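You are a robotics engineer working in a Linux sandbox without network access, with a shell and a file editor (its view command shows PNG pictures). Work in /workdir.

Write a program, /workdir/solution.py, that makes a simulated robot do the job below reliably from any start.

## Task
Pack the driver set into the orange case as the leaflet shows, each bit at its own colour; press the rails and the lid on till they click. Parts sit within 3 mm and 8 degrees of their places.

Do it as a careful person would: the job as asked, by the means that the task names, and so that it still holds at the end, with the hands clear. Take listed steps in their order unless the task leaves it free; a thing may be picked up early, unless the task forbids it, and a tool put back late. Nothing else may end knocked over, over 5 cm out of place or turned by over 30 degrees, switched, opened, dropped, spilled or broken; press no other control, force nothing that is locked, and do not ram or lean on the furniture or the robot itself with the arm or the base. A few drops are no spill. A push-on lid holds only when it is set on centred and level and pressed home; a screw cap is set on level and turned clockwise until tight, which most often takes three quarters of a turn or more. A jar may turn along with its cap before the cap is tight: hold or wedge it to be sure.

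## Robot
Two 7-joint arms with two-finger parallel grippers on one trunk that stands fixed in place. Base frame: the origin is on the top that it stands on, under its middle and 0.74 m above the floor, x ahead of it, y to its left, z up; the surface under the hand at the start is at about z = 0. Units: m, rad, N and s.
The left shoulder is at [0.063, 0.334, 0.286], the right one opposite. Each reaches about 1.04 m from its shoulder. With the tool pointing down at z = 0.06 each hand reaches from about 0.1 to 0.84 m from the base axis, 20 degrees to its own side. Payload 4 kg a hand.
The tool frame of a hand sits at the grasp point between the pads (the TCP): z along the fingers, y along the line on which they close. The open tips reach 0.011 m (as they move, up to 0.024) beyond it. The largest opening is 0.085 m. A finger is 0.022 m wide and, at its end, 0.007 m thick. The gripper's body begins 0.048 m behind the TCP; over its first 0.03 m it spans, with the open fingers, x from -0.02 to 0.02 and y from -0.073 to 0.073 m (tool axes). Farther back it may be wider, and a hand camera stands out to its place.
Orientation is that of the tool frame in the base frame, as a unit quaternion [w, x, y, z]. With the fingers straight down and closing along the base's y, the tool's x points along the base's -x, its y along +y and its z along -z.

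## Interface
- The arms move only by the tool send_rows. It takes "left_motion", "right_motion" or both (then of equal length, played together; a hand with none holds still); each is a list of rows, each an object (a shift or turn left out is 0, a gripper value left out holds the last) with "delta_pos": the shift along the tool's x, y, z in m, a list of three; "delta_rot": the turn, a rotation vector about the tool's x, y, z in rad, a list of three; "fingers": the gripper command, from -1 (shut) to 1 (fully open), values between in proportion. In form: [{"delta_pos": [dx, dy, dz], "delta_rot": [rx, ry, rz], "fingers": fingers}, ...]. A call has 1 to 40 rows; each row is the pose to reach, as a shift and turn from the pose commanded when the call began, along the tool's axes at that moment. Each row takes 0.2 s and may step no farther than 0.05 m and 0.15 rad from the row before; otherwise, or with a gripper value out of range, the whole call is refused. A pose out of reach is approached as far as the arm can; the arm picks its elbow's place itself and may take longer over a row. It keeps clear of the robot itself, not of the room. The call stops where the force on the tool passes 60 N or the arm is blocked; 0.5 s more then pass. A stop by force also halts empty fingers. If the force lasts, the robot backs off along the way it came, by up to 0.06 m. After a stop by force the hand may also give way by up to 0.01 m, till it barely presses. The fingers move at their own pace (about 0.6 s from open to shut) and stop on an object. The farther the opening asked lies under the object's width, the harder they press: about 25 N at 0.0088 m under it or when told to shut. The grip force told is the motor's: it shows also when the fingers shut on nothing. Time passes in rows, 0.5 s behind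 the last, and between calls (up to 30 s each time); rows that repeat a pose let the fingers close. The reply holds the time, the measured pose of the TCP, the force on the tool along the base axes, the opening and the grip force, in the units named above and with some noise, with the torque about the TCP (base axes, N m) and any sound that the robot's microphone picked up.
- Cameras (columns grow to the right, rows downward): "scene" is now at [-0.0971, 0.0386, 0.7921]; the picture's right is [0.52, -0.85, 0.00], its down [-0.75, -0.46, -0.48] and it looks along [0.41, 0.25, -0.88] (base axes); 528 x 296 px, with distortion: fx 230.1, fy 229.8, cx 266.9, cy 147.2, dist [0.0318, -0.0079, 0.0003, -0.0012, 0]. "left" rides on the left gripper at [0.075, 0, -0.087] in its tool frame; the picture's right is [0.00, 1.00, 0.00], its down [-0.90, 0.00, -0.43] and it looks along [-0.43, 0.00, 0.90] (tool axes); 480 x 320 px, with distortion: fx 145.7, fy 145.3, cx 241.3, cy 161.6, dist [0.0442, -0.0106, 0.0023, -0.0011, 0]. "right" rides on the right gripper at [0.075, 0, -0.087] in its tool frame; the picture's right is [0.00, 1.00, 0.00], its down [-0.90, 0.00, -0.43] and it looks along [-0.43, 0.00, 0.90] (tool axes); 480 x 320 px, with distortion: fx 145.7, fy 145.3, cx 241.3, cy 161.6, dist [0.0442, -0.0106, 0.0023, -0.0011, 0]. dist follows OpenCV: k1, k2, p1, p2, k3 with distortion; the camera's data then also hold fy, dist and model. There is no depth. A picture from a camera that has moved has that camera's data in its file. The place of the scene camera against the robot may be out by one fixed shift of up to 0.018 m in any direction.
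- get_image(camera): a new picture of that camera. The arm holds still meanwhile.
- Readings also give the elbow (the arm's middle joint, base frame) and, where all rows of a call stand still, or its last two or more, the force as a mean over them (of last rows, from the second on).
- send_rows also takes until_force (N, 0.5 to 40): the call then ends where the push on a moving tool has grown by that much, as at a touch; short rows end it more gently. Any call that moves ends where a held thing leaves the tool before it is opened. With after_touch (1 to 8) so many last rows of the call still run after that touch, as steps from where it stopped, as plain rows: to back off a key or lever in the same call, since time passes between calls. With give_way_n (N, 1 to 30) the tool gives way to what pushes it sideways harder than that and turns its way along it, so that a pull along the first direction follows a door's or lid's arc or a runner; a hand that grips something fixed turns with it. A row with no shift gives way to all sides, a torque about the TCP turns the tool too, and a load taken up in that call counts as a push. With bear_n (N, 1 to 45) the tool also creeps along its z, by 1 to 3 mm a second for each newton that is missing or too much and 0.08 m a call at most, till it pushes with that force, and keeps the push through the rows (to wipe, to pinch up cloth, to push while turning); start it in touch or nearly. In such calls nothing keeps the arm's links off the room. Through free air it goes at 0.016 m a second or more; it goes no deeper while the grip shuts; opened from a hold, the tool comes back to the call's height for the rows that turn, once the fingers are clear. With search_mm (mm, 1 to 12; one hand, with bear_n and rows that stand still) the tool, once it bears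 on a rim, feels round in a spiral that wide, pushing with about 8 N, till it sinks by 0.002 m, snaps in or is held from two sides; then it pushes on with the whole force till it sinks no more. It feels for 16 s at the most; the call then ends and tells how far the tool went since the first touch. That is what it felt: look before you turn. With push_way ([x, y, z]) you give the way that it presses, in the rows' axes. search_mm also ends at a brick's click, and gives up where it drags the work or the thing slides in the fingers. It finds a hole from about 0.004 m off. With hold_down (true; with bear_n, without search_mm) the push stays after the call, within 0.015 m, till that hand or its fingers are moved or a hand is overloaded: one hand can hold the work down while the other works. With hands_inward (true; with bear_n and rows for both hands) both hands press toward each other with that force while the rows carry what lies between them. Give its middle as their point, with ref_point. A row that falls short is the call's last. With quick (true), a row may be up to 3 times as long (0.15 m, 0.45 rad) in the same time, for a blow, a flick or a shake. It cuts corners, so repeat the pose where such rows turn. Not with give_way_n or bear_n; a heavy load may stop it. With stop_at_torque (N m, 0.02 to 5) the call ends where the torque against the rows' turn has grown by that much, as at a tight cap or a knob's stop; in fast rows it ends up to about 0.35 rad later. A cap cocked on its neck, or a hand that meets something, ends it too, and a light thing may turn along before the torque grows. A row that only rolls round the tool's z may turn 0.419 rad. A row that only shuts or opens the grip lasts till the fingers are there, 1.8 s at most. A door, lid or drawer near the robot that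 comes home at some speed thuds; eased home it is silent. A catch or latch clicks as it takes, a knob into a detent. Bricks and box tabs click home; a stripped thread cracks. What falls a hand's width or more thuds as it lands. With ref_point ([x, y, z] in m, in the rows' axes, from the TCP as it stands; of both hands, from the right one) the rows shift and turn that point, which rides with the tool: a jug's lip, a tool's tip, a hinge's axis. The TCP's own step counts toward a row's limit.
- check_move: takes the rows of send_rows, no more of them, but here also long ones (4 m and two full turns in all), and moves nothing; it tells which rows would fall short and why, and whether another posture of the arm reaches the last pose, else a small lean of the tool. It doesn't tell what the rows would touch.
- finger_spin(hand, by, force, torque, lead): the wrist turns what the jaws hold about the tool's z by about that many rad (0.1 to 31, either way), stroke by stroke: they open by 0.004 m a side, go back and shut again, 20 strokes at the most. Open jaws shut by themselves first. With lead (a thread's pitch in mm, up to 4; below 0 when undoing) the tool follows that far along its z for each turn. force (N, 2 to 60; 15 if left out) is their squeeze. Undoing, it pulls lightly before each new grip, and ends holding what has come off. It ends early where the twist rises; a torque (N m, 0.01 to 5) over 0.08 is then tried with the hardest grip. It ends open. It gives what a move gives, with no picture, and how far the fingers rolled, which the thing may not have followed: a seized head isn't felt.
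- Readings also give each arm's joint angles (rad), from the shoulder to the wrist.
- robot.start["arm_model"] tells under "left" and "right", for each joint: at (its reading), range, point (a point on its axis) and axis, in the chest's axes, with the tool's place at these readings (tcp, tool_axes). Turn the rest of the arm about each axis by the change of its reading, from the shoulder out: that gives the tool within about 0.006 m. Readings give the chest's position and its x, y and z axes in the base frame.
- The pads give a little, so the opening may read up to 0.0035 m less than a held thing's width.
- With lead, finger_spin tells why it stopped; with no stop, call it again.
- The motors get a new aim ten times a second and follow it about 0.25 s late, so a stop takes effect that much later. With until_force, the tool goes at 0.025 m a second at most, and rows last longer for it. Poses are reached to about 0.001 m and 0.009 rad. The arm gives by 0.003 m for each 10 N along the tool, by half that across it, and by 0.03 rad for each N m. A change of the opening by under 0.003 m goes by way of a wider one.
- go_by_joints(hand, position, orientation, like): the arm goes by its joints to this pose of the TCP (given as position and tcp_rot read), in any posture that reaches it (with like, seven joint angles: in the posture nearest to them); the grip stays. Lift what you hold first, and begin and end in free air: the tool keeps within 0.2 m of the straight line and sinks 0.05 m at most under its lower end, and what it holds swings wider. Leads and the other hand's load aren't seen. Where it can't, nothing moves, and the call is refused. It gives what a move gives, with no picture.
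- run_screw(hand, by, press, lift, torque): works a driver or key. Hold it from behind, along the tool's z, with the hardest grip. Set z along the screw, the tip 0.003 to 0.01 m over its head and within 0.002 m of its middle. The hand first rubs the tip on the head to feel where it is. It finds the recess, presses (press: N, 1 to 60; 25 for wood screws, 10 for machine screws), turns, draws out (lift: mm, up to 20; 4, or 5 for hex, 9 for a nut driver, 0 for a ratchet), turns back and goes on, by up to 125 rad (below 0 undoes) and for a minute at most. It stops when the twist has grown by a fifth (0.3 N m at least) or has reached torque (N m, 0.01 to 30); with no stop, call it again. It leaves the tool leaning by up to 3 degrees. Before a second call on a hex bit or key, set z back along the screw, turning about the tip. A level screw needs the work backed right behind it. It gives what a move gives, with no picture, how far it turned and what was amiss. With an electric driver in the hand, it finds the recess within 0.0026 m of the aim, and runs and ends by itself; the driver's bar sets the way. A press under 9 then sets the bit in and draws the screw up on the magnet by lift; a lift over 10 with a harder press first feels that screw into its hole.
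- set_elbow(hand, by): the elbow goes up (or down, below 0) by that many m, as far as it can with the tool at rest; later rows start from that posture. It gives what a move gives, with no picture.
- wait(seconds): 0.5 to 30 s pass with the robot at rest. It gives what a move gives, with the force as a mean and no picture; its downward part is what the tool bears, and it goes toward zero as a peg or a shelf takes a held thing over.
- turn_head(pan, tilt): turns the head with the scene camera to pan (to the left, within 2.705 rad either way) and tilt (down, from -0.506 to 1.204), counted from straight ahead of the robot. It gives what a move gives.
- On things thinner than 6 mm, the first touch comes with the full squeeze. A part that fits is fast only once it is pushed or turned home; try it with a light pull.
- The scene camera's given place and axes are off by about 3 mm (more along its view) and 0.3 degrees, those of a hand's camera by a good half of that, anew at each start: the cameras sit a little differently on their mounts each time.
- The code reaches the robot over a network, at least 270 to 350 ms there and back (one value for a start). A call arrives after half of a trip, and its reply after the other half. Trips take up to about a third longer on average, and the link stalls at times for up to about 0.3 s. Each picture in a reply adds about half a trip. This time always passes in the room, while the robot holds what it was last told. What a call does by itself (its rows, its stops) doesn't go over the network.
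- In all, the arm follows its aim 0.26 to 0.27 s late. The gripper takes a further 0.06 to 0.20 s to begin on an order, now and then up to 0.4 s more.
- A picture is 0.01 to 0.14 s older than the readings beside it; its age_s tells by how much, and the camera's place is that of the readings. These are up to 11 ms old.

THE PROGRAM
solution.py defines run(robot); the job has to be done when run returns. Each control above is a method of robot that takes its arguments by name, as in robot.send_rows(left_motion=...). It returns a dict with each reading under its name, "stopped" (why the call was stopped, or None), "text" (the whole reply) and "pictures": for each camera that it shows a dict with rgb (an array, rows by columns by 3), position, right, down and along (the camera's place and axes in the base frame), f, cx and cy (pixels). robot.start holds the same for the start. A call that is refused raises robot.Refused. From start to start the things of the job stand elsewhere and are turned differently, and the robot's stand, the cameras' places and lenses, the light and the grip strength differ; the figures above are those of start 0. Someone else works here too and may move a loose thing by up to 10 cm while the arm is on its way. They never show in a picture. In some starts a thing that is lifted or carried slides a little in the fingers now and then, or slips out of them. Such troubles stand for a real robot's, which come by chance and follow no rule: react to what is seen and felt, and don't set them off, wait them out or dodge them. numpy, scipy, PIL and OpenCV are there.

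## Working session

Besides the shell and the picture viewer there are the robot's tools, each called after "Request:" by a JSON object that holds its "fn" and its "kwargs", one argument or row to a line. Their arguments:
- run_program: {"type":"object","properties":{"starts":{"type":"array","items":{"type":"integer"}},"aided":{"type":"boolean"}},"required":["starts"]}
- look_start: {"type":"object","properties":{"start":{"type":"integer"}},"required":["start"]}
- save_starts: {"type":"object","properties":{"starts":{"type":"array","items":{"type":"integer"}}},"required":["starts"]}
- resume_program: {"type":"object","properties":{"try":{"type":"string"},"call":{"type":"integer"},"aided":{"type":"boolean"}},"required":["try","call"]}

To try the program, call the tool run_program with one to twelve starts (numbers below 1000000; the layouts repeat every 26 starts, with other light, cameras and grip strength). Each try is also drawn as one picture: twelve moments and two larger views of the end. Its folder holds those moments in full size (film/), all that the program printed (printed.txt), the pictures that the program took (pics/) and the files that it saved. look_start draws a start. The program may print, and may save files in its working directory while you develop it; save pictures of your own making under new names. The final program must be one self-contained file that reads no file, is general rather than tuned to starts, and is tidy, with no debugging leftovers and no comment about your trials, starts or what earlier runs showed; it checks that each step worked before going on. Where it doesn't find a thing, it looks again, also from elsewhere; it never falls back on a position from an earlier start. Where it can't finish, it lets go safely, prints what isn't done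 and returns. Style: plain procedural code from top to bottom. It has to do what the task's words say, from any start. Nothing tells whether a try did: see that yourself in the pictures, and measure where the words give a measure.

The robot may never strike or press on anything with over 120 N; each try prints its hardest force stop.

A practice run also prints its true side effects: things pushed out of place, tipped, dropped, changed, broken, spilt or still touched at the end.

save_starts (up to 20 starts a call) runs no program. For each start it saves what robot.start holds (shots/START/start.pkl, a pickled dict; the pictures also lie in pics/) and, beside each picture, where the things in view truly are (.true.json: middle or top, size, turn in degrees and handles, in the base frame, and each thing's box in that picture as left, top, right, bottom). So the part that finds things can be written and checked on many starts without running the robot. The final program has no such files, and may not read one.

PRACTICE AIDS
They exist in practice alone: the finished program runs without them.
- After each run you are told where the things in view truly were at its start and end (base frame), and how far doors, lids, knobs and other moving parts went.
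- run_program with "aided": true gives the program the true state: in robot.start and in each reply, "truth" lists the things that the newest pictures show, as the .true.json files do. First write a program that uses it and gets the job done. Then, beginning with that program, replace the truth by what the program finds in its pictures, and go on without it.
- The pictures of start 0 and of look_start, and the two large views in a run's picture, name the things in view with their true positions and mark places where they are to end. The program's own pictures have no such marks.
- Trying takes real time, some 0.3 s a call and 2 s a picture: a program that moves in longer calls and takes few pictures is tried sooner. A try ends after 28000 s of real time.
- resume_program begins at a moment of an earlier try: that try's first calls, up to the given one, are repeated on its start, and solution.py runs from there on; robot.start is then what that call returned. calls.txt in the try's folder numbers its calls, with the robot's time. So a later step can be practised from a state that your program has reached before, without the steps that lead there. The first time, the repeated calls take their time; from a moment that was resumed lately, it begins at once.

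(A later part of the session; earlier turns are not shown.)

```bash
cd /workdir; cat src/s4_find.py
```

```text
# ---------------------------------------------------------------- finding things

# The ways a part may rest, as turns from upright. A tipped rail stands on its square end;
# a long part leans when the fingers have to come at it from one side.
RESTS = {"upright": (0, 0, 0), "tipped": (0, -np.pi / 2, 0), "inverted": (0, np.pi, 0),
         "on its left": (-np.pi / 2, 0, 0), "on its right": (np.pi / 2, 0, 0),
         "leaning left": (-0.4, 0, 0), "leaning right": (0.4, 0, 0)}
# The match that a close look must reach for a thing to count as seen, fallen over and upright.
LEAST_MATCH_FALLEN = 0.27
LEAST_MATCH = {"case": 0.5, "lid": 0.33, "ratchet": 0.55, "driver": 0.5, "extension": 0.55, **dict.fromkeys(RAILS, 0.4),
               **dict.fromkeys(SOCKETS, 0.5), **dict.fromkeys(BIT_COLOURS, 0.25)}
# The colour that tells a part from the bench, where it is not steel's.
TINTS = {"lid": BLACK, "ratchet": (175, 58, 46), "driver": (45, 100, 90), **dict.fromkeys(RAILS, BLACK), **BIT_COLOURS}


def is_round(name):
    return name in SOCKETS or name in BIT_COLOURS or name == "extension"


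@functools.cache
def rest_frame(name, rest):
    """The shift and the axes that take the upright shape to this way of resting."""
    axes = Rotation.from_rotvec(RESTS[rest]).as_matrix()
    corners = corners_of(SHAPES[name]) @ axes.T
    middle = (corners.min(0) + corners.max(0)) / 2
    return -np.r_[middle[:2], corners[:, 2].min()] * (rest != "upright"), axes


def shape_of(name, rest=None):
    rest = rest or known["rests"][name]
    shift, axes = rest_frame(name, rest)
    solids = LYING_SHAPES[name] if is_round(name) and rest == "tipped" else SHAPES[name]
    return [(colour, *[c @ axes.T + shift for c in corners]) for colour, *corners in solids]


def place_of(name, case):
    """The pose of a part that is packed into a case at that pose."""
    holder, x, y, z, _ = PLACES[name]
    base = case if holder == "case" else place_of(holder, case)
    return np.r_[to_world(base, np.array([x, y, z]) / 1000), base[3]]


def case_with(parts):
    """The case with these parts in their places; of the clear lid only the handle shows."""
    return SHAPES["case"] + [(colour, corners + place_of(name, np.zeros(4))[:3]) for name in PLACES if name in parts
                             for colour, corners in SHAPES[name][-1 if name == "lid" else 0:]]


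def remember(name, pose, rest="upright"):
    known["poses"][name], known["rests"][name] = pose, rest
    known["clutter"] = [box for box in known["clutter"] if distances(stacked([box]), pose[None, :3] + 0.005 * UP) > 0]
    if name == "case":
        for part in known["packed"]:
            remember(part, place_of(part, pose))


def survey(low, high):
    """Views from above that cover the bench between two corners."""
    xs, ys = (np.linspace(a, b, 1 + round((b - a) / 0.19)) for a, b in zip(low, high))
    points = np.array([(x, y, 0) for row, y in enumerate(ys) for x in xs[::1 if row % 2 else -1]])
    views = [look_at(point, 0.28) for point in points[distances(stacked(known["fixed"]), points) > 0]]
    return [view for view in views if view]


def close_look(name, pose, yaw=None):
    height, distance = (0.07, 0.21) if name in ("lid", "case") else (0.025, 0.165)
    return look_at(pose[:3] + height * UP, distance, yaw=yaw)


def steepest(views, point, count):
    """The views that show a point most nearly from above."""
    showing = [view for view in views if project(view, point)[1]]
    return sorted(showing, key=lambda view: np.hypot(*(view["eye"] - point)[:2]) / view["eye"][2])[:count]


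def open_plane(low, high, level, *but):
    """A raster over the bench, and which of its cells no known thing stands on."""
    plane = raster(low, high, level, 0.002)
    coarse = plane[::3, ::3] * (1, 1, 0) + 0.01 * UP
    boxes = stacked(known["fixed"] + thing_boxes(*but))
    room = np.array([distances(boxes, row) for row in coarse])
    return plane, np.kron(room, np.ones((3, 3)))[:plane.shape[0], :plane.shape[1]] > 0.002


def guesses(name, views, low, high, count):
    """The open places where the views show something most like the upright thing, as (score, pose), best first."""
    if not views:
        return []
    solids = case_with(known["packed"]) if name == "case" else SHAPES[name]
    marks, ground = (solids[1:3], solids[0][0]) if name == "lid" else (solids, WOOD)
    plane, free = open_plane(low, high, corners_of(marks)[:, 2].mean(), name, *known["packed"])
    yaws = [0] if is_round(name) else np.linspace(0, np.pi if name == "lid" else 2 * np.pi, 48, endpoint=False)
    scores, turns = likeness_map(views, marks, plane, yaws, ground)
    scores = scores * free
    found = []
    while len(found) < count and scores.max() > 0.15:
        cell = np.unravel_index(scores.argmax(), scores.shape)
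        near, pose = steepest(views, plane[cell], 3), np.r_[plane[cell][:2], 0, turns[cell]]
        if near:
            pose, score = fit(near, solids, pose, reaches=(3, 1, 1))
            found.append((score, pose))
        scores[np.linalg.norm(plane - plane[cell], axis=-1) < 0.022] = 0
    return sorted(found, key=lambda guess: -guess[0])


def oddities(views, low, high, levels, count):
    """Poses of the open places where something small stands out most, best first."""
    plane, free = open_plane(low, high, 0)
    scores = oddity_map(views, plane, levels) * cv2.erode(np.uint8(free), np.ones((5, 5)))
    found = []
    while len(found) < count and scores.max() > 0.6:
        spot = plane[np.unravel_index(scores.argmax(), scores.shape)]
        found.append(np.r_[spot, 0])
        scores[np.linalg.norm(plane - spot, axis=-1) < 0.025] = 0
    return found


def shaft_contrast(view, pose):
    """How clearly a shaft shows in front of the driver's handle."""
    strip = to_world(pose, raster((0.026, -0.008), (0.058, 0.0085), 0.011, 0.001))
    return abs(np.median(np.diff(features(sample(view, strip)[0]), axis=0), axis=1)).sum()


def supports(name, spot, within):
    """What a part may rest on within this distance of a spot, as (height, colour), the bench first."""
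    found = [(0.0, WOOD)]
    for holder in ("block", "case", *RAILS, "lid"):
        if holder != name and holder in known["poses"]:
            box = box_around(known["poses"][holder], corners_of(SHAPES[holder][:3]))
            if distances(stacked([box]), np.r_[spot[:2], box[0][2]][None]) < within:
                found.append((box[0][2] + box[2][2], WOOD if holder in ("block", "lid") else FOAM))
    return found


def has_own_colour(name, view, pose, rest):
    """Whether a bit's collar, seen from above, has no other bit's hue rather than its own; true of all other things."""
    if name not in BIT_COLOURS:
        return True
    foot, axes = part_frame(name, pose, rest)
    _, red, yellow = np.median(features(sample(view, foot + prism(disc(0, 9.4), 27)[None] @ axes.T)[0][0]), 0)
    errors = {colour: abs(np.angle(complex(red, yellow) / complex(*features(rgb)[1:]))) for colour, rgb in BIT_COLOURS.items()}
    return errors[name] < min(errors.values()) + 0.15 and np.hypot(red, yellow) > 0.12


def measure(name, views, pose, rest="upright"):
    """The thing's pose in close views, and by how much its match there exceeds the least one asked.

    One view leaves the height as given.
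    """
    solids = case_with(known["packed"]) if name == "case" else shape_of(name, rest)
    lying = is_round(name) and rest == "tipped"
    views = [matte(view) if lying else view for view in views]
    free = [0, 1] + [2] * (len(views) > 1) + [3] * (lying or not is_round(name))
    ground = [colour for level, colour in supports(name, pose, 0) if level < max(pose[2], 0) + 0.013][-1]
    pose, score = fit(views, solids, pose, free, ground)
    if name == "driver":
        reverse = np.r_[to_world(pose, (-0.042, 0, 0)), pose[3] + np.pi]
        if shaft_contrast(views[0], reverse) > shaft_contrast(views[0], pose):
            pose, score = fit(views, solids, reverse, free, ground)
    least = LEAST_MATCH[name] if rest == "upright" else LEAST_MATCH_FALLEN
    return pose, score - least * (1 if ground == WOOD else 0.75)


def shows_packed(name, view):
    """Over 0 if the view shows the part in its place, under 0 if it shows the place empty."""
    others = [part for part in known["packed"] if part != name]
    corners = corners_of(SHAPES[name]) + place_of(name, np.zeros(4))[:3]
    return preference(view, known["poses"]["case"], corners, case_with(others + [name]), case_with(others))


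def inspect(name):
    """Look closely at a thing where it was last seen; tells whether it is still there."""
    pose, rest = known["poses"][name], known["rests"][name]
    view = close_look(name, pose)
    if view is None:
        return False
    pose, margin = measure(name, [view], pose, rest)
    there = margin > 0 and has_own_colour(name, view, pose, rest)
    if there:
        remember(name, pose, rest)
    return there


def find_upright(names, views, low, high):
    """Find one thing, or several sockets, by close looks at the places that the views make likeliest."""
    ranked = sorted((guess for name in names for guess in guesses(name, views, low, high, 4 + len(names))),
                    key=lambda guess: -guess[0])
    spots = [pose for score, pose in ranked if score > 0.5 * LEAST_MATCH[names[0]]]
    if is_round(names[0]):
        odd = oddities(views, low, high, (0.008, 0.028, 0.05), 10)
        spots = spots + odd if names[0] in SOCKETS else odd + spots
    table, visited = [], []
    for spot in spots:
        if len(table) < len(names) and all(np.hypot(*(spot - other)[:2]) > 0.015 for other in visited):
            visited.append(spot)
            view = close_look(names[0], spot)
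            row = [measure(name, [view], spot) for name in names if view]
            if any(margin > 0 for _, margin in row):
                table.append(row)
    if table:
        for row, column in zip(*linear_sum_assignment([[-margin for _, margin in row] for row in table])):
            remember(names[column], table[row][column][0])


def find_block(views, colours):
    """Find the row of collars of these colours, and with it the block; each collar is told by its colour."""
    plane, free = open_plane(*BENCH, 0.03, "block", *colours)
    picture = mosaic(views, plane)[0]
    around = cv2.medianBlur(np.uint8(np.clip(picture, 0, 255)), 15)
    tints = (features(cv2.GaussianBlur(picture, (0, 0), 1.2)) - features(around)) * (0.5, 1, 1) * free[..., None]
    wanted = features([BIT_COLOURS[colour] for colour in colours]) * (0.5, 1, 1)
    wanted /= np.linalg.norm(wanted, axis=1, keepdims=True)
    fits = np.float32(tints @ wanted.T / np.sqrt((tints ** 2).sum(-1, keepdims=True) + 0.1 ** 2))
    padded = np.pad(np.maximum(fits, 0) ** 4, ((50, 50), (50, 50), (0, 0)))
    holes = np.c_[(np.arange(8) - 3.5) * 0.026, np.zeros(8), np.full(8, 0.008)]
    best = (0,)
    for yaw in np.arange(0, np.pi, 0.025):
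        shifts = np.int32(np.round(holes @ about_z(yaw).T / 0.002)) + 50
        layers = [padded[row:row + len(fits), column:column + fits.shape[1]] for column, row, _ in shifts]
        scores = functools.reduce(np.maximum, layers) @ np.full(len(colours), 1 / len(colours), np.float32)
        cell = np.unravel_index(scores.argmax(), scores.shape)
        if scores[cell] > best[0]:
            best = scores[cell], np.r_[plane[cell][:2], 0, yaw], np.array([layer[cell] for layer in layers])
    if best[0] < 0.4:
        return
    _, block, table = best
    remember("block", block)
    for hole, colour in zip(*linear_sum_assignment(table, maximize=True)):
        remember(colours[colour], np.r_[to_world(block, holes[hole]), block[3]])


def find_clutter(views):
    """Boxes round the larger things on the bench that are no part of the job."""
    plane, free = open_plane(*BENCH, 0)
    plane, free = plane[::2, ::2], cv2.erode(np.uint8(free), np.ones((11, 11)))[::2, ::2]
    heights = np.zeros(free.shape)
    for level in np.arange(0.01, 0.16, 0.01):
        votes, count = 0, 0.01
        for view in views:
            colours, shown = sample(view, plane + level * UP)
            light, red, yellow = np.moveaxis(features(colours), -1, 0)
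            shown &= np.linalg.norm((view["eye"] - plane)[..., :2], axis=-1) < 0.5
            shaded_wood = (light < -0.1) & (0.08 * yellow < red) & (red < 0.4 * yellow)
            odd = ((light < -0.35) | (np.hypot(red, yellow) > 0.17)) & ~shaded_wood
            votes, count = votes + (shown & odd), count + shown
        heights[(votes / count > 0.7) & (count > 2) & (heights > level - 0.025)] = level
    solid = cv2.morphologyEx(np.uint8(heights > 0) * free, cv2.MORPH_OPEN, np.ones((4, 4)))
    number, labels = cv2.connectedComponents(solid)
    boxes = []
    for cells in (labels == label for label in range(1, number)):
        if cells.sum() > 70:
            boxes.append(box_around(np.zeros(4), np.r_[plane[cells], plane[cells] + heights[cells, None] * UP]))
    return boxes


def calibrate(hand, surveyed):
    """Find how the hand's camera sits on its mount, from views of the case from all sides."""
    case = known["poses"]["case"]
    views = [remount(view, known["mounts"][hand]) for view in steepest(surveyed, case[:3], 3) if view["camera"] == hand]
    for quarter, distance in enumerate((0.17, 0.26, 0.17, 0.26)):
        aside = to_world(case, (0.06 * (quarter % 2), 0, 0.02))
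        views.append(look_at(aside, distance, hand, case[3] + quarter * np.pi / 2, slant=0.15))
    views = [view for view in views if view and view["camera"] == hand]
    if len(views) < 3:
        return False
    mount, case = fit_mount(views, SHAPES["case"], case)
    if min(match_edges(remount(view, mount), SHAPES["case"], case, 1)["alike"].mean() for view in views) < 0.4:
        return False
    known["mounts"][hand] = known["mounts"][hand] + mount
    remember("case", case)
    return True


def map_room(views, leaflets):
    known["fixed"] = robot_boxes() + room_boxes(leaflets, find_wall(views, max([0.45] + [x for x, *_ in leaflets]) + 0.17))


def explore():
    """Map the room, calibrate the hands' cameras and find the things; tells whether the work can begin."""
    robot, views = known["robot"], []
    for hand in SHOULDERS:
        glide(hand, np.r_[reading(hand, "position")[:2], 0.38], opening=LOOKING_GAP, step=0.04)
    for hand in SHOULDERS:
        park(hand)
    for pan in (-0.3, 0.3):
        note(robot.turn_head(pan=pan, tilt=1.0))
        views.append(snap("scene"))
    leaflets = find_leaflets(views)
    map_room(views, leaflets)
    for _ in range(3):
        known["clutter"] = [box_around(np.zeros(4), np.c_[BENCH, (0, TALLEST)])]
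        views = survey(*SURVEYED)
        for name in ("case", "lid"):
            for _, pose in guesses(name, views, *BENCH, 4)[:1]:
                remember(name, pose)
        known["clutter"] = find_clutter(views)
        if "case" in known["poses"] and calibrate("left", views) and calibrate("right", views):
            break
    else:
        return False
    known["fixed"] = robot_boxes()
    views = [remount({**view, "range": clear_range(view, LOOKING_GAP)}, known["mounts"][view["camera"]]) for view in views]
    map_room(views, [refine_leaflet(views, pose) for pose in leaflets])
    views = known["surveyed"] = [{**view, "range": clear_range(view, LOOKING_GAP)} for view in views]
    for name in ("lid", *RAILS, "ratchet", "driver"):
        for _, pose in guesses(name, views, *BENCH, 4)[:1]:
            remember(name, pose)
    find_block(views, list(BIT_COLOURS))
    known["clutter"] = find_clutter(views)
    find_upright(list(SOCKETS), views, *BENCH)
    find_upright(["extension"], views, *BENCH)
    known["clutter"] = find_clutter(views)
    locate("lid")
    return True


def search_upright(name, last):
    """Find a thing that somebody has moved: round its last pose, else anywhere on the bench."""
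    areas = [SURVEYED] if last is None else [np.clip(last[:2] + [[-0.09], [0.09]], *SURVEYED), SURVEYED]
    for low, high in areas:
        views = survey(low, high)
        low, high = np.clip([low - 0.2, high + 0.2], *BENCH)
        if views and name in BIT_COLOURS:
            find_block(views, [colour for colour in BIT_COLOURS if colour not in known["packed"]])
            if name in known["poses"] and not inspect(name):
                del known["poses"][name]
        elif views:
            find_upright([name], views, low, high)
        if name in known["poses"]:
            return True
    return False


def rough_pose(name, rest, view, spot, level, ground):
    """Where near a spot, on a support of this height and colour, the view looks most like the part."""
    solids, lying = shape_of(name, rest), is_round(name) and rest == "tipped"
    size = np.linalg.norm(corners_of(solids)[:, :2], axis=1).max()
    marks, ground = (solids[1:3], solids[0][0]) if name == "lid" else (solids, ground)
    plane = raster(spot[:2] - 2 * size - 0.02, spot[:2] + 2 * size + 0.02, corners_of(marks)[:, 2].mean(), 0.002)
    view = {**(matte(view) if lying else view), "eye": view["eye"] - level * UP}
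    yaws = np.arange(40) * np.pi / 20 if lying or not is_round(name) else [0]
    scores, turns = likeness_map([view], marks, plane, yaws, ground)
    near = np.linalg.norm(plane[..., :2] - spot[:2], axis=-1) < size + 0.01
    cell = np.unravel_index((scores + near).argmax(), scores.shape)
    return np.r_[plane[cell][:2], level, turns[cell]]


def settle(name, pose, rest):
    """The pose let down onto its support or into a hole there, and how far its height was from that."""
    top = supports(name, pose, 0)[-1][0]
    depth = PLACES[name][4] / 1000 if top > 0.019 else 0.01
    level = min([top] if rest == "tipped" else [top, max(top - depth, 0)], key=lambda z: abs(z - pose[2]))
    gap = abs(level - pose[2])
    return np.r_[pose[:2], level if gap < 0.004 else max(pose[2], 0), pose[3]], gap


def likeliest_rest(name, views, spot):
    """How a part that has fallen near a spot lies there, as (margin, pose, rest); the first view is from above."""
    rests = list(RESTS)[:5 if name in RAILS else 2 if name == "extension" else 3 if is_round(name) else 1]
    others = [known["poses"][other] for other in known["packed"] if is_round(other) == is_round(name)]
    options = [(-1.0, None, None)]
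    for rest, (level, ground) in itertools.product(rests, supports(name, spot, 0.015)):
        rough = rough_pose(name, rest, views[0], spot, level, ground)
        for start in turns_of(rough, 1 if is_round(name) and rest != "tipped" else 2):
            pose, margin = measure(name, views, start, rest)
            pose, gap = settle(name, pose, rest)
            if has_own_colour(name, views[0], pose, rest) and all(np.linalg.norm((pose - other)[:3]) > 0.008 for other in others):
                options.append((margin - 10 * min(gap, 0.006), pose, rest))
    return max(options, key=lambda option: option[0] + (option[2] == "upright") * (LEAST_MATCH[name] - LEAST_MATCH_FALLEN))


def examine(name, spot):
    """Look at a spot from above and from four sides for a part that may rest there in any way."""
    views = [close_look(name, np.r_[spot[:2], supports(name, spot, 0)[-1][0]])]
    margin, pose, _ = likeliest_rest(name, views, spot) if views[0] else (-1, None, None)
    if margin < -0.1:
        return False
    heading = np.arctan2(*views[0]["axes"][0, 1::-1])
    for side, turn in ((0, 1), (2, 1), (1, 0), (3, 0)):
        aside = to_world(np.r_[pose[:3], heading + side * np.pi / 2], (0.085, 0, 0))
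        views.append(close_look(name, aside, heading + turn * np.pi / 2))
    margin, pose, rest = likeliest_rest(name, [view for view in views if view], pose)
    if margin > 0:
        remember(name, pose, rest)
    return margin > 0


def newcomers(name, before, after):
    """Spots where something of the part's colour has turned up between two views from one place, plainest first."""
    plane = raster(after["eye"][:2] - 0.25, after["eye"][:2] + 0.25, 0.015, 0.002)
    (old, shown), (new, also) = sample(before, plane), sample(after, plane)
    shown = cv2.erode(np.uint8(shown & also), np.ones((5, 5))) > 0
    old *= np.median(new[shown], 0) / np.median(old[shown], 0)
    old, new = (features(cv2.GaussianBlur(rgb, (0, 0), 0.8)) for rgb in (old, new))
    change = np.linalg.norm(new - np.clip(new, cv2.erode(old, None), cv2.dilate(old, None)), axis=-1)
    tints, wanted = new * (0.3, 1, 1), features(TINTS.get(name, STEEL)) * (0.3, 1, 1)
    strength = np.linalg.norm(tints, axis=-1) + 1e-6
    alike = np.maximum(tints @ wanted / strength / np.linalg.norm(wanted), 0)
    if known["case_view"] and before is not known["case_view"]:
        shown &= (abs(to_local(known["poses"]["case"], plane)[..., :2]) > (0.1, 0.08)).any(-1)
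    scores = cv2.GaussianBlur(np.float32(np.clip(strength * alike ** 2 - 0.05, 0, change) * shown), (0, 0), 2.5)
    spots = []
    while len(spots) < 3 and scores.max() > 0.035:
        spots.append(plane[np.unravel_index(scores.argmax(), scores.shape)])
        scores[np.linalg.norm(plane - spots[-1], axis=-1) < 0.035] = 0
    return spots


def search_fallen(name, point):
    """Find a fallen part by what has changed since earlier views, beginning with those nearest to a point."""
    earlier, examined = filter(None, [known["case_view"], *known["surveyed"]]), []
    for before in sorted(earlier, key=lambda view: np.hypot(*(view["eye"] - point)[:2])):
        hand = before["camera"]
        if travel(hand, *before["tool"]) and glide(hand, opening=LOOKING_GAP):
            for spot in newcomers(name, before, snap(hand)):
                if all(np.linalg.norm(spot - other) > 0.012 for other in examined):
                    examined.append(spot)
                    if examine(name, spot):
                        return True
    return False


def locate(name):
    """Make sure where a thing is and how it rests: where it was last seen, else wherever it has got to."""
    last, fell_at = known["poses"].get(name), known["strayed"].get(name)
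    if last is not None and (inspect(name) if fell_at is None else examine(name, last)):
        return True
    known["poses"].pop(name, None)
    if fell_at is not None:
        return search_fallen(name, fell_at) or search_upright(name, last)
    return search_upright(name, last) or name in PLACES and last is not None and search_fallen(name, last[:3])
```

```bash
cd /workdir; cat src/s5_plan.py src/s6_job.py
```

```text
# ---------------------------------------------------------------- planning a grip

# part: (its width in the fingers, height of the fingertips over its foot, places along it to hold it, best first)
GRIPS = {"long rail": (0.02, 0.0115, (0, -0.02, 0.02, -0.036, 0.036)), "short rail": (0.02, 0.0115, (0, -0.016, 0.016)),
         "ratchet": (0.0135, 0.006, (0, 0.02, -0.02, 0.04)), "driver": (0.025, 0.007, (-0.012, -0.03, 0.005, -0.045)),
         "extension": (0.013, 0.013, (0, -0.006, 0.006)), "lid": (0.016, 0.074, (0,)),
         **{name: (outer / 1000, 0.012, (0, -0.006, 0.006)) for name, (_, outer) in SOCKETS.items()},
         **dict.fromkeys(BIT_COLOURS, (0.012, 0.014, (0, -0.006, 0.006)))}
PITCHES = (0, 0.15, -0.15, 0.3, -0.3, 0.45, -0.45, 0.6, -0.6, 0.78, -0.78, 0.96, -0.96)
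WIDE, NARROW = 0.012, 0.0045  # how much wider than a part the fingers open


def compose(outer, inner):
    """Frames are (position, axes)."""
    return outer[0] + outer[1] @ inner[0], outer[1] @ inner[1]


def invert(frame):
    return -frame[0] @ frame[1], frame[1].T


def part_frame(name, pose, rest):
    return compose((pose[:3], about_z(pose[3])), rest_frame(name, rest))


def grip_frame(name, rest, aside, yaw, pitch):
    """The tool in the part's own frame: as deep over the part as the fingertips' lowest corner allows."""
    resting, axes = rest_frame(name, rest), tool_axes(yaw, pitch)
    spot = (resting[0] + resting[1] @ (0, 0, GRIPS[name][1] + 0.008)) * (np.cos(yaw) ** 2, 0, 1)
    spot += about_z(yaw % np.pi) @ (aside, 0, 0)
    corner, middle = np.array([0.011 * np.sign(pitch), 0, TCP_TO_TIP]), np.array([0, 0, TCP_TO_TIP - 0.008])
    share = min(1, min(0.008, spot[2] - 0.0015) / (axes[2] @ (middle - corner)))
    return compose(invert(resting), (spot - axes @ (corner + share * (middle - corner)), axes))


def width_in(name, grip):
    """A part's width between the fingers: its length if they hold it by its ends."""
    return corners_of(SHAPES[name])[:, 2].max() if abs(grip[1][2, 1]) > 0.5 else GRIPS[name][0]


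def load_balls(name, grip):
    """Points that fill a held part, as balls in the tool frame."""
    corners = corners_of(SHAPES[name])
    lines = [np.linspace(low, high, 2 + int((high - low) / 0.03)) for low, high in zip(corners.min(0), corners.max(0))]
    points = (np.array(list(itertools.product(*lines))) - grip[0]) @ grip[1]
    return np.c_[points, np.zeros(len(points))]


def turns_of(pose, count):
    return [pose + (0, 0, 0, 2 * np.pi * step / count) for step in range(count)]


def station(name, hand, grip, pose, rest, spare, beside, boxes):
    """How the hand holds a part at that pose, clear of what is beside it, and hovers above it; None if it cannot."""
    position, axes = compose(part_frame(name, pose, rest), grip)
    joints = joints_for(hand, position, axes) if axes[2, 2] < -0.5 else None
    if joints is None:
        return None
    opening = width_in(name, grip) + spare
    balls = hand_balls(opening)
    room, loaded, hovers = clearance(beside, position, axes, balls), np.vstack([balls, load_balls(name, grip)]), []
    for lift in (0.04, 0.06, 0.08, 0.1):
        hover = position + lift * UP
        if room < 0 or joints_for(hand, hover, axes) is None or clearance(beside, hover, axes, balls) < 0:
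            break
        hovers.append((min(clearance(boxes, hover, axes, loaded), 0.024) - 0.05 * lift, lift))
    if not hovers:
        return None
    room = min(room, max(hovers)[0], forearm_room(hand, joints, boxes) - 0.005)
    if room < 0:
        return None
    failures = sum(hand == arm and np.linalg.norm(position - point) < 0.03 and np.trace(axes.T @ frame) > 2.8
                   for arm, point, frame in known["failures"])
    cost = 2 * np.arccos(min(-axes[2, 2], 1)) + 60 * max(0.015 - room, 0) + failures
    return {"pose": pose, "rest": rest, "position": position, "axes": axes, "joints": joints, "opening": opening,
            "hover": position + max(hovers)[1] * UP, "cost": cost}


def plan_move(name, goals, goal_rest, asides, beside_goal):
    """The cheapest hand and grip that take a part to one of the goals, as (hand, grip, source, target), or None."""
    pose, rest, boxes = known["poses"][name], known["rests"][name], obstacles(name)
    starts = [(at, rest) for at in turns_of(pose, 24 if is_round(name) and rest != "tipped" else 1)]
    if len(asides) > 1 and rest == "upright" and not is_round(name):
        starts += [(pose, "leaning left"), (pose, "leaning right")]
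    yaws = np.arange(0, 4, 1 if rest == goal_rest == "tipped" else 2) * np.pi / 2
    beside = obstacles(name, "block", "case") if pose[2] > 0.005 else boxes
    best, least = None, np.inf
    for spare, pitch, aside, hand, yaw in itertools.product((WIDE, NARROW), PITCHES, asides, SHOULDERS, yaws):
        awkward = 25 * abs(aside - asides[0]) + abs(np.sin(yaw)) + 2 * (spare == NARROW)
        if awkward + 2 * abs(pitch) >= least:
            continue
        grip = grip_frame(name, rest, aside, yaw, pitch)
        sources = [station(name, hand, grip, *start, spare, beside, boxes) for start in starts]
        targets = [station(name, hand, grip, at, goal_rest, NARROW, beside_goal, boxes) for at in goals if any(sources)]
        for source, target in itertools.product(filter(None, sources), filter(None, targets)):
            cost = awkward + source["cost"] + target["cost"] + effort(hand, source["joints"])
            cost += 0.05 * abs(source["joints"] - target["joints"]).max()
            if cost < least:
                best, least = (hand, grip, source, target), cost
    return best


def plan_packing(name):
    """A plan that takes a part straight to its place, or None. A long part that is off the bench may lie askew."""
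    if known["rests"][name] != "upright" or known["poses"][name][2] > 0 and not is_round(name):
        return None
    goals = turns_of(place_of(name, known["poses"]["case"]), 2 if is_round(name) or name == "lid" else 1)
    plan = plan_move(name, goals, "upright", GRIPS[name][2][:1], obstacles(name, "case", *known["packed"]))
    return plan if plan and plan[3]["axes"][2, 2] < -np.cos(0.35) else None


def plan_staging(name):
    """A plan that sets a part down in a free place, a quarter turn nearer to upright if it has fallen over."""
    spots = raster((0.24, -0.3), (0.52, 0.5), 0.01, 0.02).reshape(-1, 3)
    size = np.linalg.norm(corners_of(SHAPES[name])[:, :2], axis=1).max()
    room = np.minimum(distances(obstacles(name), spots) - size, 0.06)
    merit = room - 0.03 * np.linalg.norm(spots - (0.35, 0, 0), axis=1)
    goals = []
    while len(goals) < 48 and merit.max() > -0.02:
        spot = spots[merit.argmax()]
        goals += turns_of(np.r_[spot[:2], 0, 0], 12)
        merit[np.linalg.norm(spots - spot, axis=1) < 0.1] = -1
    rest, boxes = known["rests"][name], obstacles(name)
    can_turn = rest != "upright" and known["poses"][name][2] == 0
    turned = can_turn and plan_move(name, goals, "upright" if rest == "tipped" else "tipped", (0,), boxes)
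    return turned or plan_move(name, goals, rest, GRIPS[name][2], boxes)


# ---------------------------------------------------------------- handling a part

SEATED = 0.0025  # a part that gets this near to the floor of its pocket is in
LONGEST_SLIDE = 0.016  # a part that has slid farther down in the fingers is taken up anew
TRIES = 12  # at one part, before the others have their turn


def holds(hand):
    """Whether the part is still in the fingers; if not, it is to be sought along the way that the hand came."""
    name = known["held"]
    if name and reading(hand, "gripper_width") < 0.004:
        print(f"The {name} has slipped out of the fingers.")
        known.update(held=None, load=np.zeros((0, 4)))
        known["strayed"][name] = (2 * reading(hand, "position") + known["poses"][name][:3]) / 3
        glide(hand, reading(hand, "position") + 0.03 * UP, opening=LOOKING_GAP)
    return known["held"] is not None


def let_go(hand, stop):
    glide(hand, opening=stop["opening"])
    known.update(held=None, load=np.zeros((0, 4)))
    glide(hand, np.r_[known["aims"][hand][0][:2], stop["hover"][2]], step=0.01)


def give_up_on(hand, stop):
    known["failures"].append((hand, stop["position"], stop["axes"]))


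def sort_out_socket(name, width):
    """The socket in the fingers has another one's width, so the two were mixed up."""
    for other in SOCKETS:
        if other != name and abs(width - GRIPS[other][0]) < 0.001 and other not in known["packed"]:
            there = known["poses"].get(other), known["rests"].get(other)
            remember(other, known["poses"].pop(name), known["rests"][name])
            if there[0] is not None:
                remember(name, *there)
            return


def still_there(name, view):
    """Check from over a part that nobody has moved it. A place doubted once and then seen again is trusted."""
    pose = known["poses"][name]
    seen, margin = measure(name, [view], pose, known["rests"][name])
    if margin > -0.4 * LEAST_MATCH[name] and np.hypot(*(seen - pose)[:2]) < 0.005:
        return True
    doubted, known["doubted"] = known["doubted"], pose
    return doubted is not None and np.hypot(*(doubted - pose)[:2]) < 0.003


def pick(name, hand, grip, source):
    """Take a part up; gives the tool's frame in the part as it came about, or None."""
    if not travel(hand, source["hover"], source["axes"]):
        return give_up_on(hand, source)
    glide(hand, opening=source["opening"])
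    if not still_there(name, snap(hand)):
        return None
    glide(hand, source["position"], step=0.005, until_force=4)
    if np.linalg.norm(reading(hand, "position") - source["position"]) > 0.003:
        glide(hand, source["hover"])
        return give_up_on(hand, source)
    glide(hand, opening=0)
    felt = reading(hand, "gripper_width")
    if abs(felt - width_in(name, grip)) > (0.0011 if name in SOCKETS else 0.0035):
        let_go(hand, source)
        if name in SOCKETS:
            sort_out_socket(name, felt)
        return give_up_on(hand, source)
    miss = (reading(hand, "position") - source["position"]) @ source["axes"]
    grip = compose(grip, (miss * (1, 0, 1), np.eye(3)))
    known.update(held=name, load=load_balls(name, grip))
    glide(hand, source["hover"], step=0.01)
    return grip


def lower(hand, position, axes=None):
    """Go down until something is touched, at most to just under the position; gives the position reached."""
    glide(hand, position - 0.003 * UP, axes, step=0.002, until_force=3)
    return reading(hand, "position")


def feel_into_pocket(name, hand, seat, axes):
    """Lower the held part into its pocket; where it meets the rim, try where the pocket is likeliest now.

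    A part that has slid down in the fingers also stops early; a touch on the rim beside the pocket tells which it is.
    """
    depth, touch = PLACES[name][4] / 1000, lower(hand, seat)
    if touch[2] < seat[2] + SEATED or not holds(hand):
        return holds(hand)
    inward = -np.sign(PLACES[name][2] or 1) * about_z(known["poses"]["case"][3])[:, 1]
    beside = seat + max(0.006, 0.3 * GRIPS[name][0]) * inward
    glide(hand, touch + (depth + 0.004) * UP, step=0.005)
    glide(hand, np.r_[beside[:2], touch[2] + depth + 0.006])
    rim = lower(hand, beside)[2]
    shifts = raster((-0.005, -0.005), (0.0051, 0.0051), 0, 0.0002)
    belief = (1 + ((shifts @ axes / (0.001, 0.0007, 0.001)) ** 2).sum(-1)) ** -2
    for _ in range(25 if rim < seat[2] + depth + LONGEST_SLIDE else 0):
        if touch[2] < max(seat[2], rim - depth) + SEATED or not holds(hand):
            return holds(hand)
        rim = min(rim, touch[2])
        belief *= 1 - 0.95 / (1 + (np.linalg.norm((seat + shifts - touch)[..., :2], axis=-1) / 0.0007) ** 4)
        aim = seat + shifts.reshape(-1, 3)[cv2.GaussianBlur(belief, (0, 0), 2.5).argmax()]
        if reading(hand, "position")[2] < seat[2] + depth - 0.002:
            glide(hand, np.r_[reading(hand, "position")[:2], seat[2] + depth], step=0.005)
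        glide(hand, np.r_[aim[:2], reading(hand, "position")[2] + 0.005], step=0.004)
        touch = lower(hand, aim)
    return False


def has_clicked(name):
    """Whether every catch that should hold with this part in place has clicked."""
    return known["clicks"] >= sum(part in RAILS or part == "lid" for part in {*known["packed"], name})


def press_home(name, hand):
    """Press harder and harder until the catches hold."""
    for force in (22, 30, 38, 45) if name == "lid" else (7, 11, 16):
        if holds(hand) and not has_clicked(name):
            glide(hand, hold=6, bear_n=force, push_way=list(-known["aims"][hand][1][2]))
    return has_clicked(name)


def track_case(view):
    """Follow the small shifts of the case; tells whether it is still about where it was."""
    pose, margin = measure("case", [view], known["poses"]["case"])
    if margin > -0.15:
        remember("case", pose)
    return margin > -0.15


def count_as_packed(name):
    known["packed"].append(name)
    known["strayed"].pop(name, None)
    remember("case", known["poses"]["case"])


def insert(name, hand, grip, target):
    """Put the held part, which hovers over its place, into the case; if that fails it is lifted again."""
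    turn = target["pose"][3] - known["poses"]["case"][3]
    if not track_case(snap(hand)):
        return
    seat, axes = compose(part_frame(name, place_of(name, known["poses"]["case"]) + (0, 0, 0, turn), "upright"), grip)
    glide(hand, np.r_[seat[:2], target["hover"][2] - 0.005], axes)
    done = holds(hand) and feel_into_pocket(name, hand, seat, axes)
    if done and (name in RAILS or name in BIT_COLOURS or name == "lid"):
        done = press_home(name, hand) or name in BIT_COLOURS
    if done:
        let_go(hand, target)
        count_as_packed(name)
    elif holds(hand):
        glide(hand, np.r_[known["aims"][hand][0][:2], target["hover"][2]], step=0.01)


def set_down(name, hand, grip, stop):
    """Stand the held part, which hovers over a free place, on what is under it."""
    position, axes = compose(part_frame(name, stop["pose"], stop["rest"]), grip)
    lower(hand, position - 0.005 * UP, axes)
    if holds(hand):
        remember(name, stop["pose"], stop["rest"])
        known["strayed"][name] = stop["pose"][:3]
        let_go(hand, stop)


def carry(hand, stop):
    arrived = holds(hand) and travel(hand, stop["hover"], stop["axes"])
    return holds(hand) and arrived


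def try_packing(name):
    """One try at a part: into its place if it can be held for that, else to a spot where it can.

    Tells whether there was a way to try.
    """
    direct = plan_packing(name)
    plan = direct or plan_staging(name)
    if not plan:
        return False
    hand, grip, source, target = plan
    grip = pick(name, hand, grip, source)
    if grip and carry(hand, target):
        (insert if direct else set_down)(name, hand, grip, target)
    if holds(hand):
        give_up_on(hand, target)
        if carry(hand, source):
            set_down(name, hand, grip, source)
        elif holds(hand):
            here = reading(hand, "position")
            known["strayed"][name] = lower(hand, here * (1, 1, 0))
            let_go(hand, {**source, "hover": here})
        locate("case")
    return True


# ---------------------------------------------------------------- the job


def has_fallen_home(name):
    """Whether a part has come to rest in its own place, and is caught there if it has a catch."""
    pose, place = known["poses"][name], place_of(name, known["poses"]["case"])
    turn = 0 if is_round(name) else wrap(2 * (pose - place)[3]) / 2 if name == "lid" else wrap((pose - place)[3])
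    return known["rests"][name] == "upright" and np.linalg.norm((pose - place)[:3]) < 0.002 and abs(turn) < 0.05 and (
        has_clicked(name) or name not in (*RAILS, "lid"))


def review():
    """Look the case over; a packed part that three views in a row miss in its place is to be sought again."""
    glide(known["hand"], opening=LOOKING_GAP)
    missing = [name for name in known["packed"] if name != "lid"]
    for aside in (0, 0.06, -0.06):
        view = close_look("case", to_world(known["poses"]["case"], (0, aside, 0)))
        if view and aside == 0:
            known["case_view"] = view
        if not view or not track_case(view):
            return
        missing = [name for name in missing if shows_packed(name, view) < 0.03]
        if not missing:
            return
    for name in missing:
        print(f"The {name} is not in its place.")
        known["packed"].remove(name)
        known["strayed"][name] = known["poses"][name][:3]


def pack(name):
    """Find a part and try to pack it; tells whether there was a way to try."""
    if not ("case" in known["poses"] or locate("case")) or not locate(name):
        return False
    if has_fallen_home(name):
        count_as_packed(name)
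    elif not try_packing(name):
        return False
    if name in known["packed"]:
        review()
    return True


def press_rails_again():
    """If a rail has sprung loose, set its middle bit in once more, which presses it home."""
    for _, colours in RAILS.values():
        name = colours[len(colours) // 2]
        if not has_clicked(name):
            known["packed"].remove(name)
            try_packing(name)


def is_due(name):
    needed = PLACES if name == "lid" else [PLACES[name][0]]
    return name not in known["packed"] and all(part in (*known["packed"], "case", name) for part in needed)


def pack_all():
    tries = dict.fromkeys(PLACES, 0)
    while "lid" not in known["packed"]:
        if is_due("lid"):
            press_rails_again()
        due = [name for name in PLACES if is_due(name) and tries[name] < 2 * TRIES]
        if not due:
            break
        name = min(due, key=lambda part: tries[part] // TRIES)
        tries[name] += 1 if pack(name) else TRIES // 2


def run(robot):
    known.update(robot=robot, readings=dict(robot.start), hand="left", held=None, load=np.zeros((0, 4)),
                 fixed=robot_boxes(), clutter=[], poses={}, rests={}, packed=[], strayed={}, failures=[], clicks=0,
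                 doubted=None, case_view=None, mounts={hand: np.zeros(6) for hand in SHOULDERS},
                 biases={hand: [] for hand in SHOULDERS})
    known["aims"] = {hand: tool_pose(hand) for hand in SHOULDERS}
    if explore():
        pack_all()
    for hand in SHOULDERS:
        park(hand)
    left = [name for name in PLACES if name not in known["packed"]]
    print("Not done: " + ", ".join(left) + "." if left else "The set is packed and the lid is on.")
```

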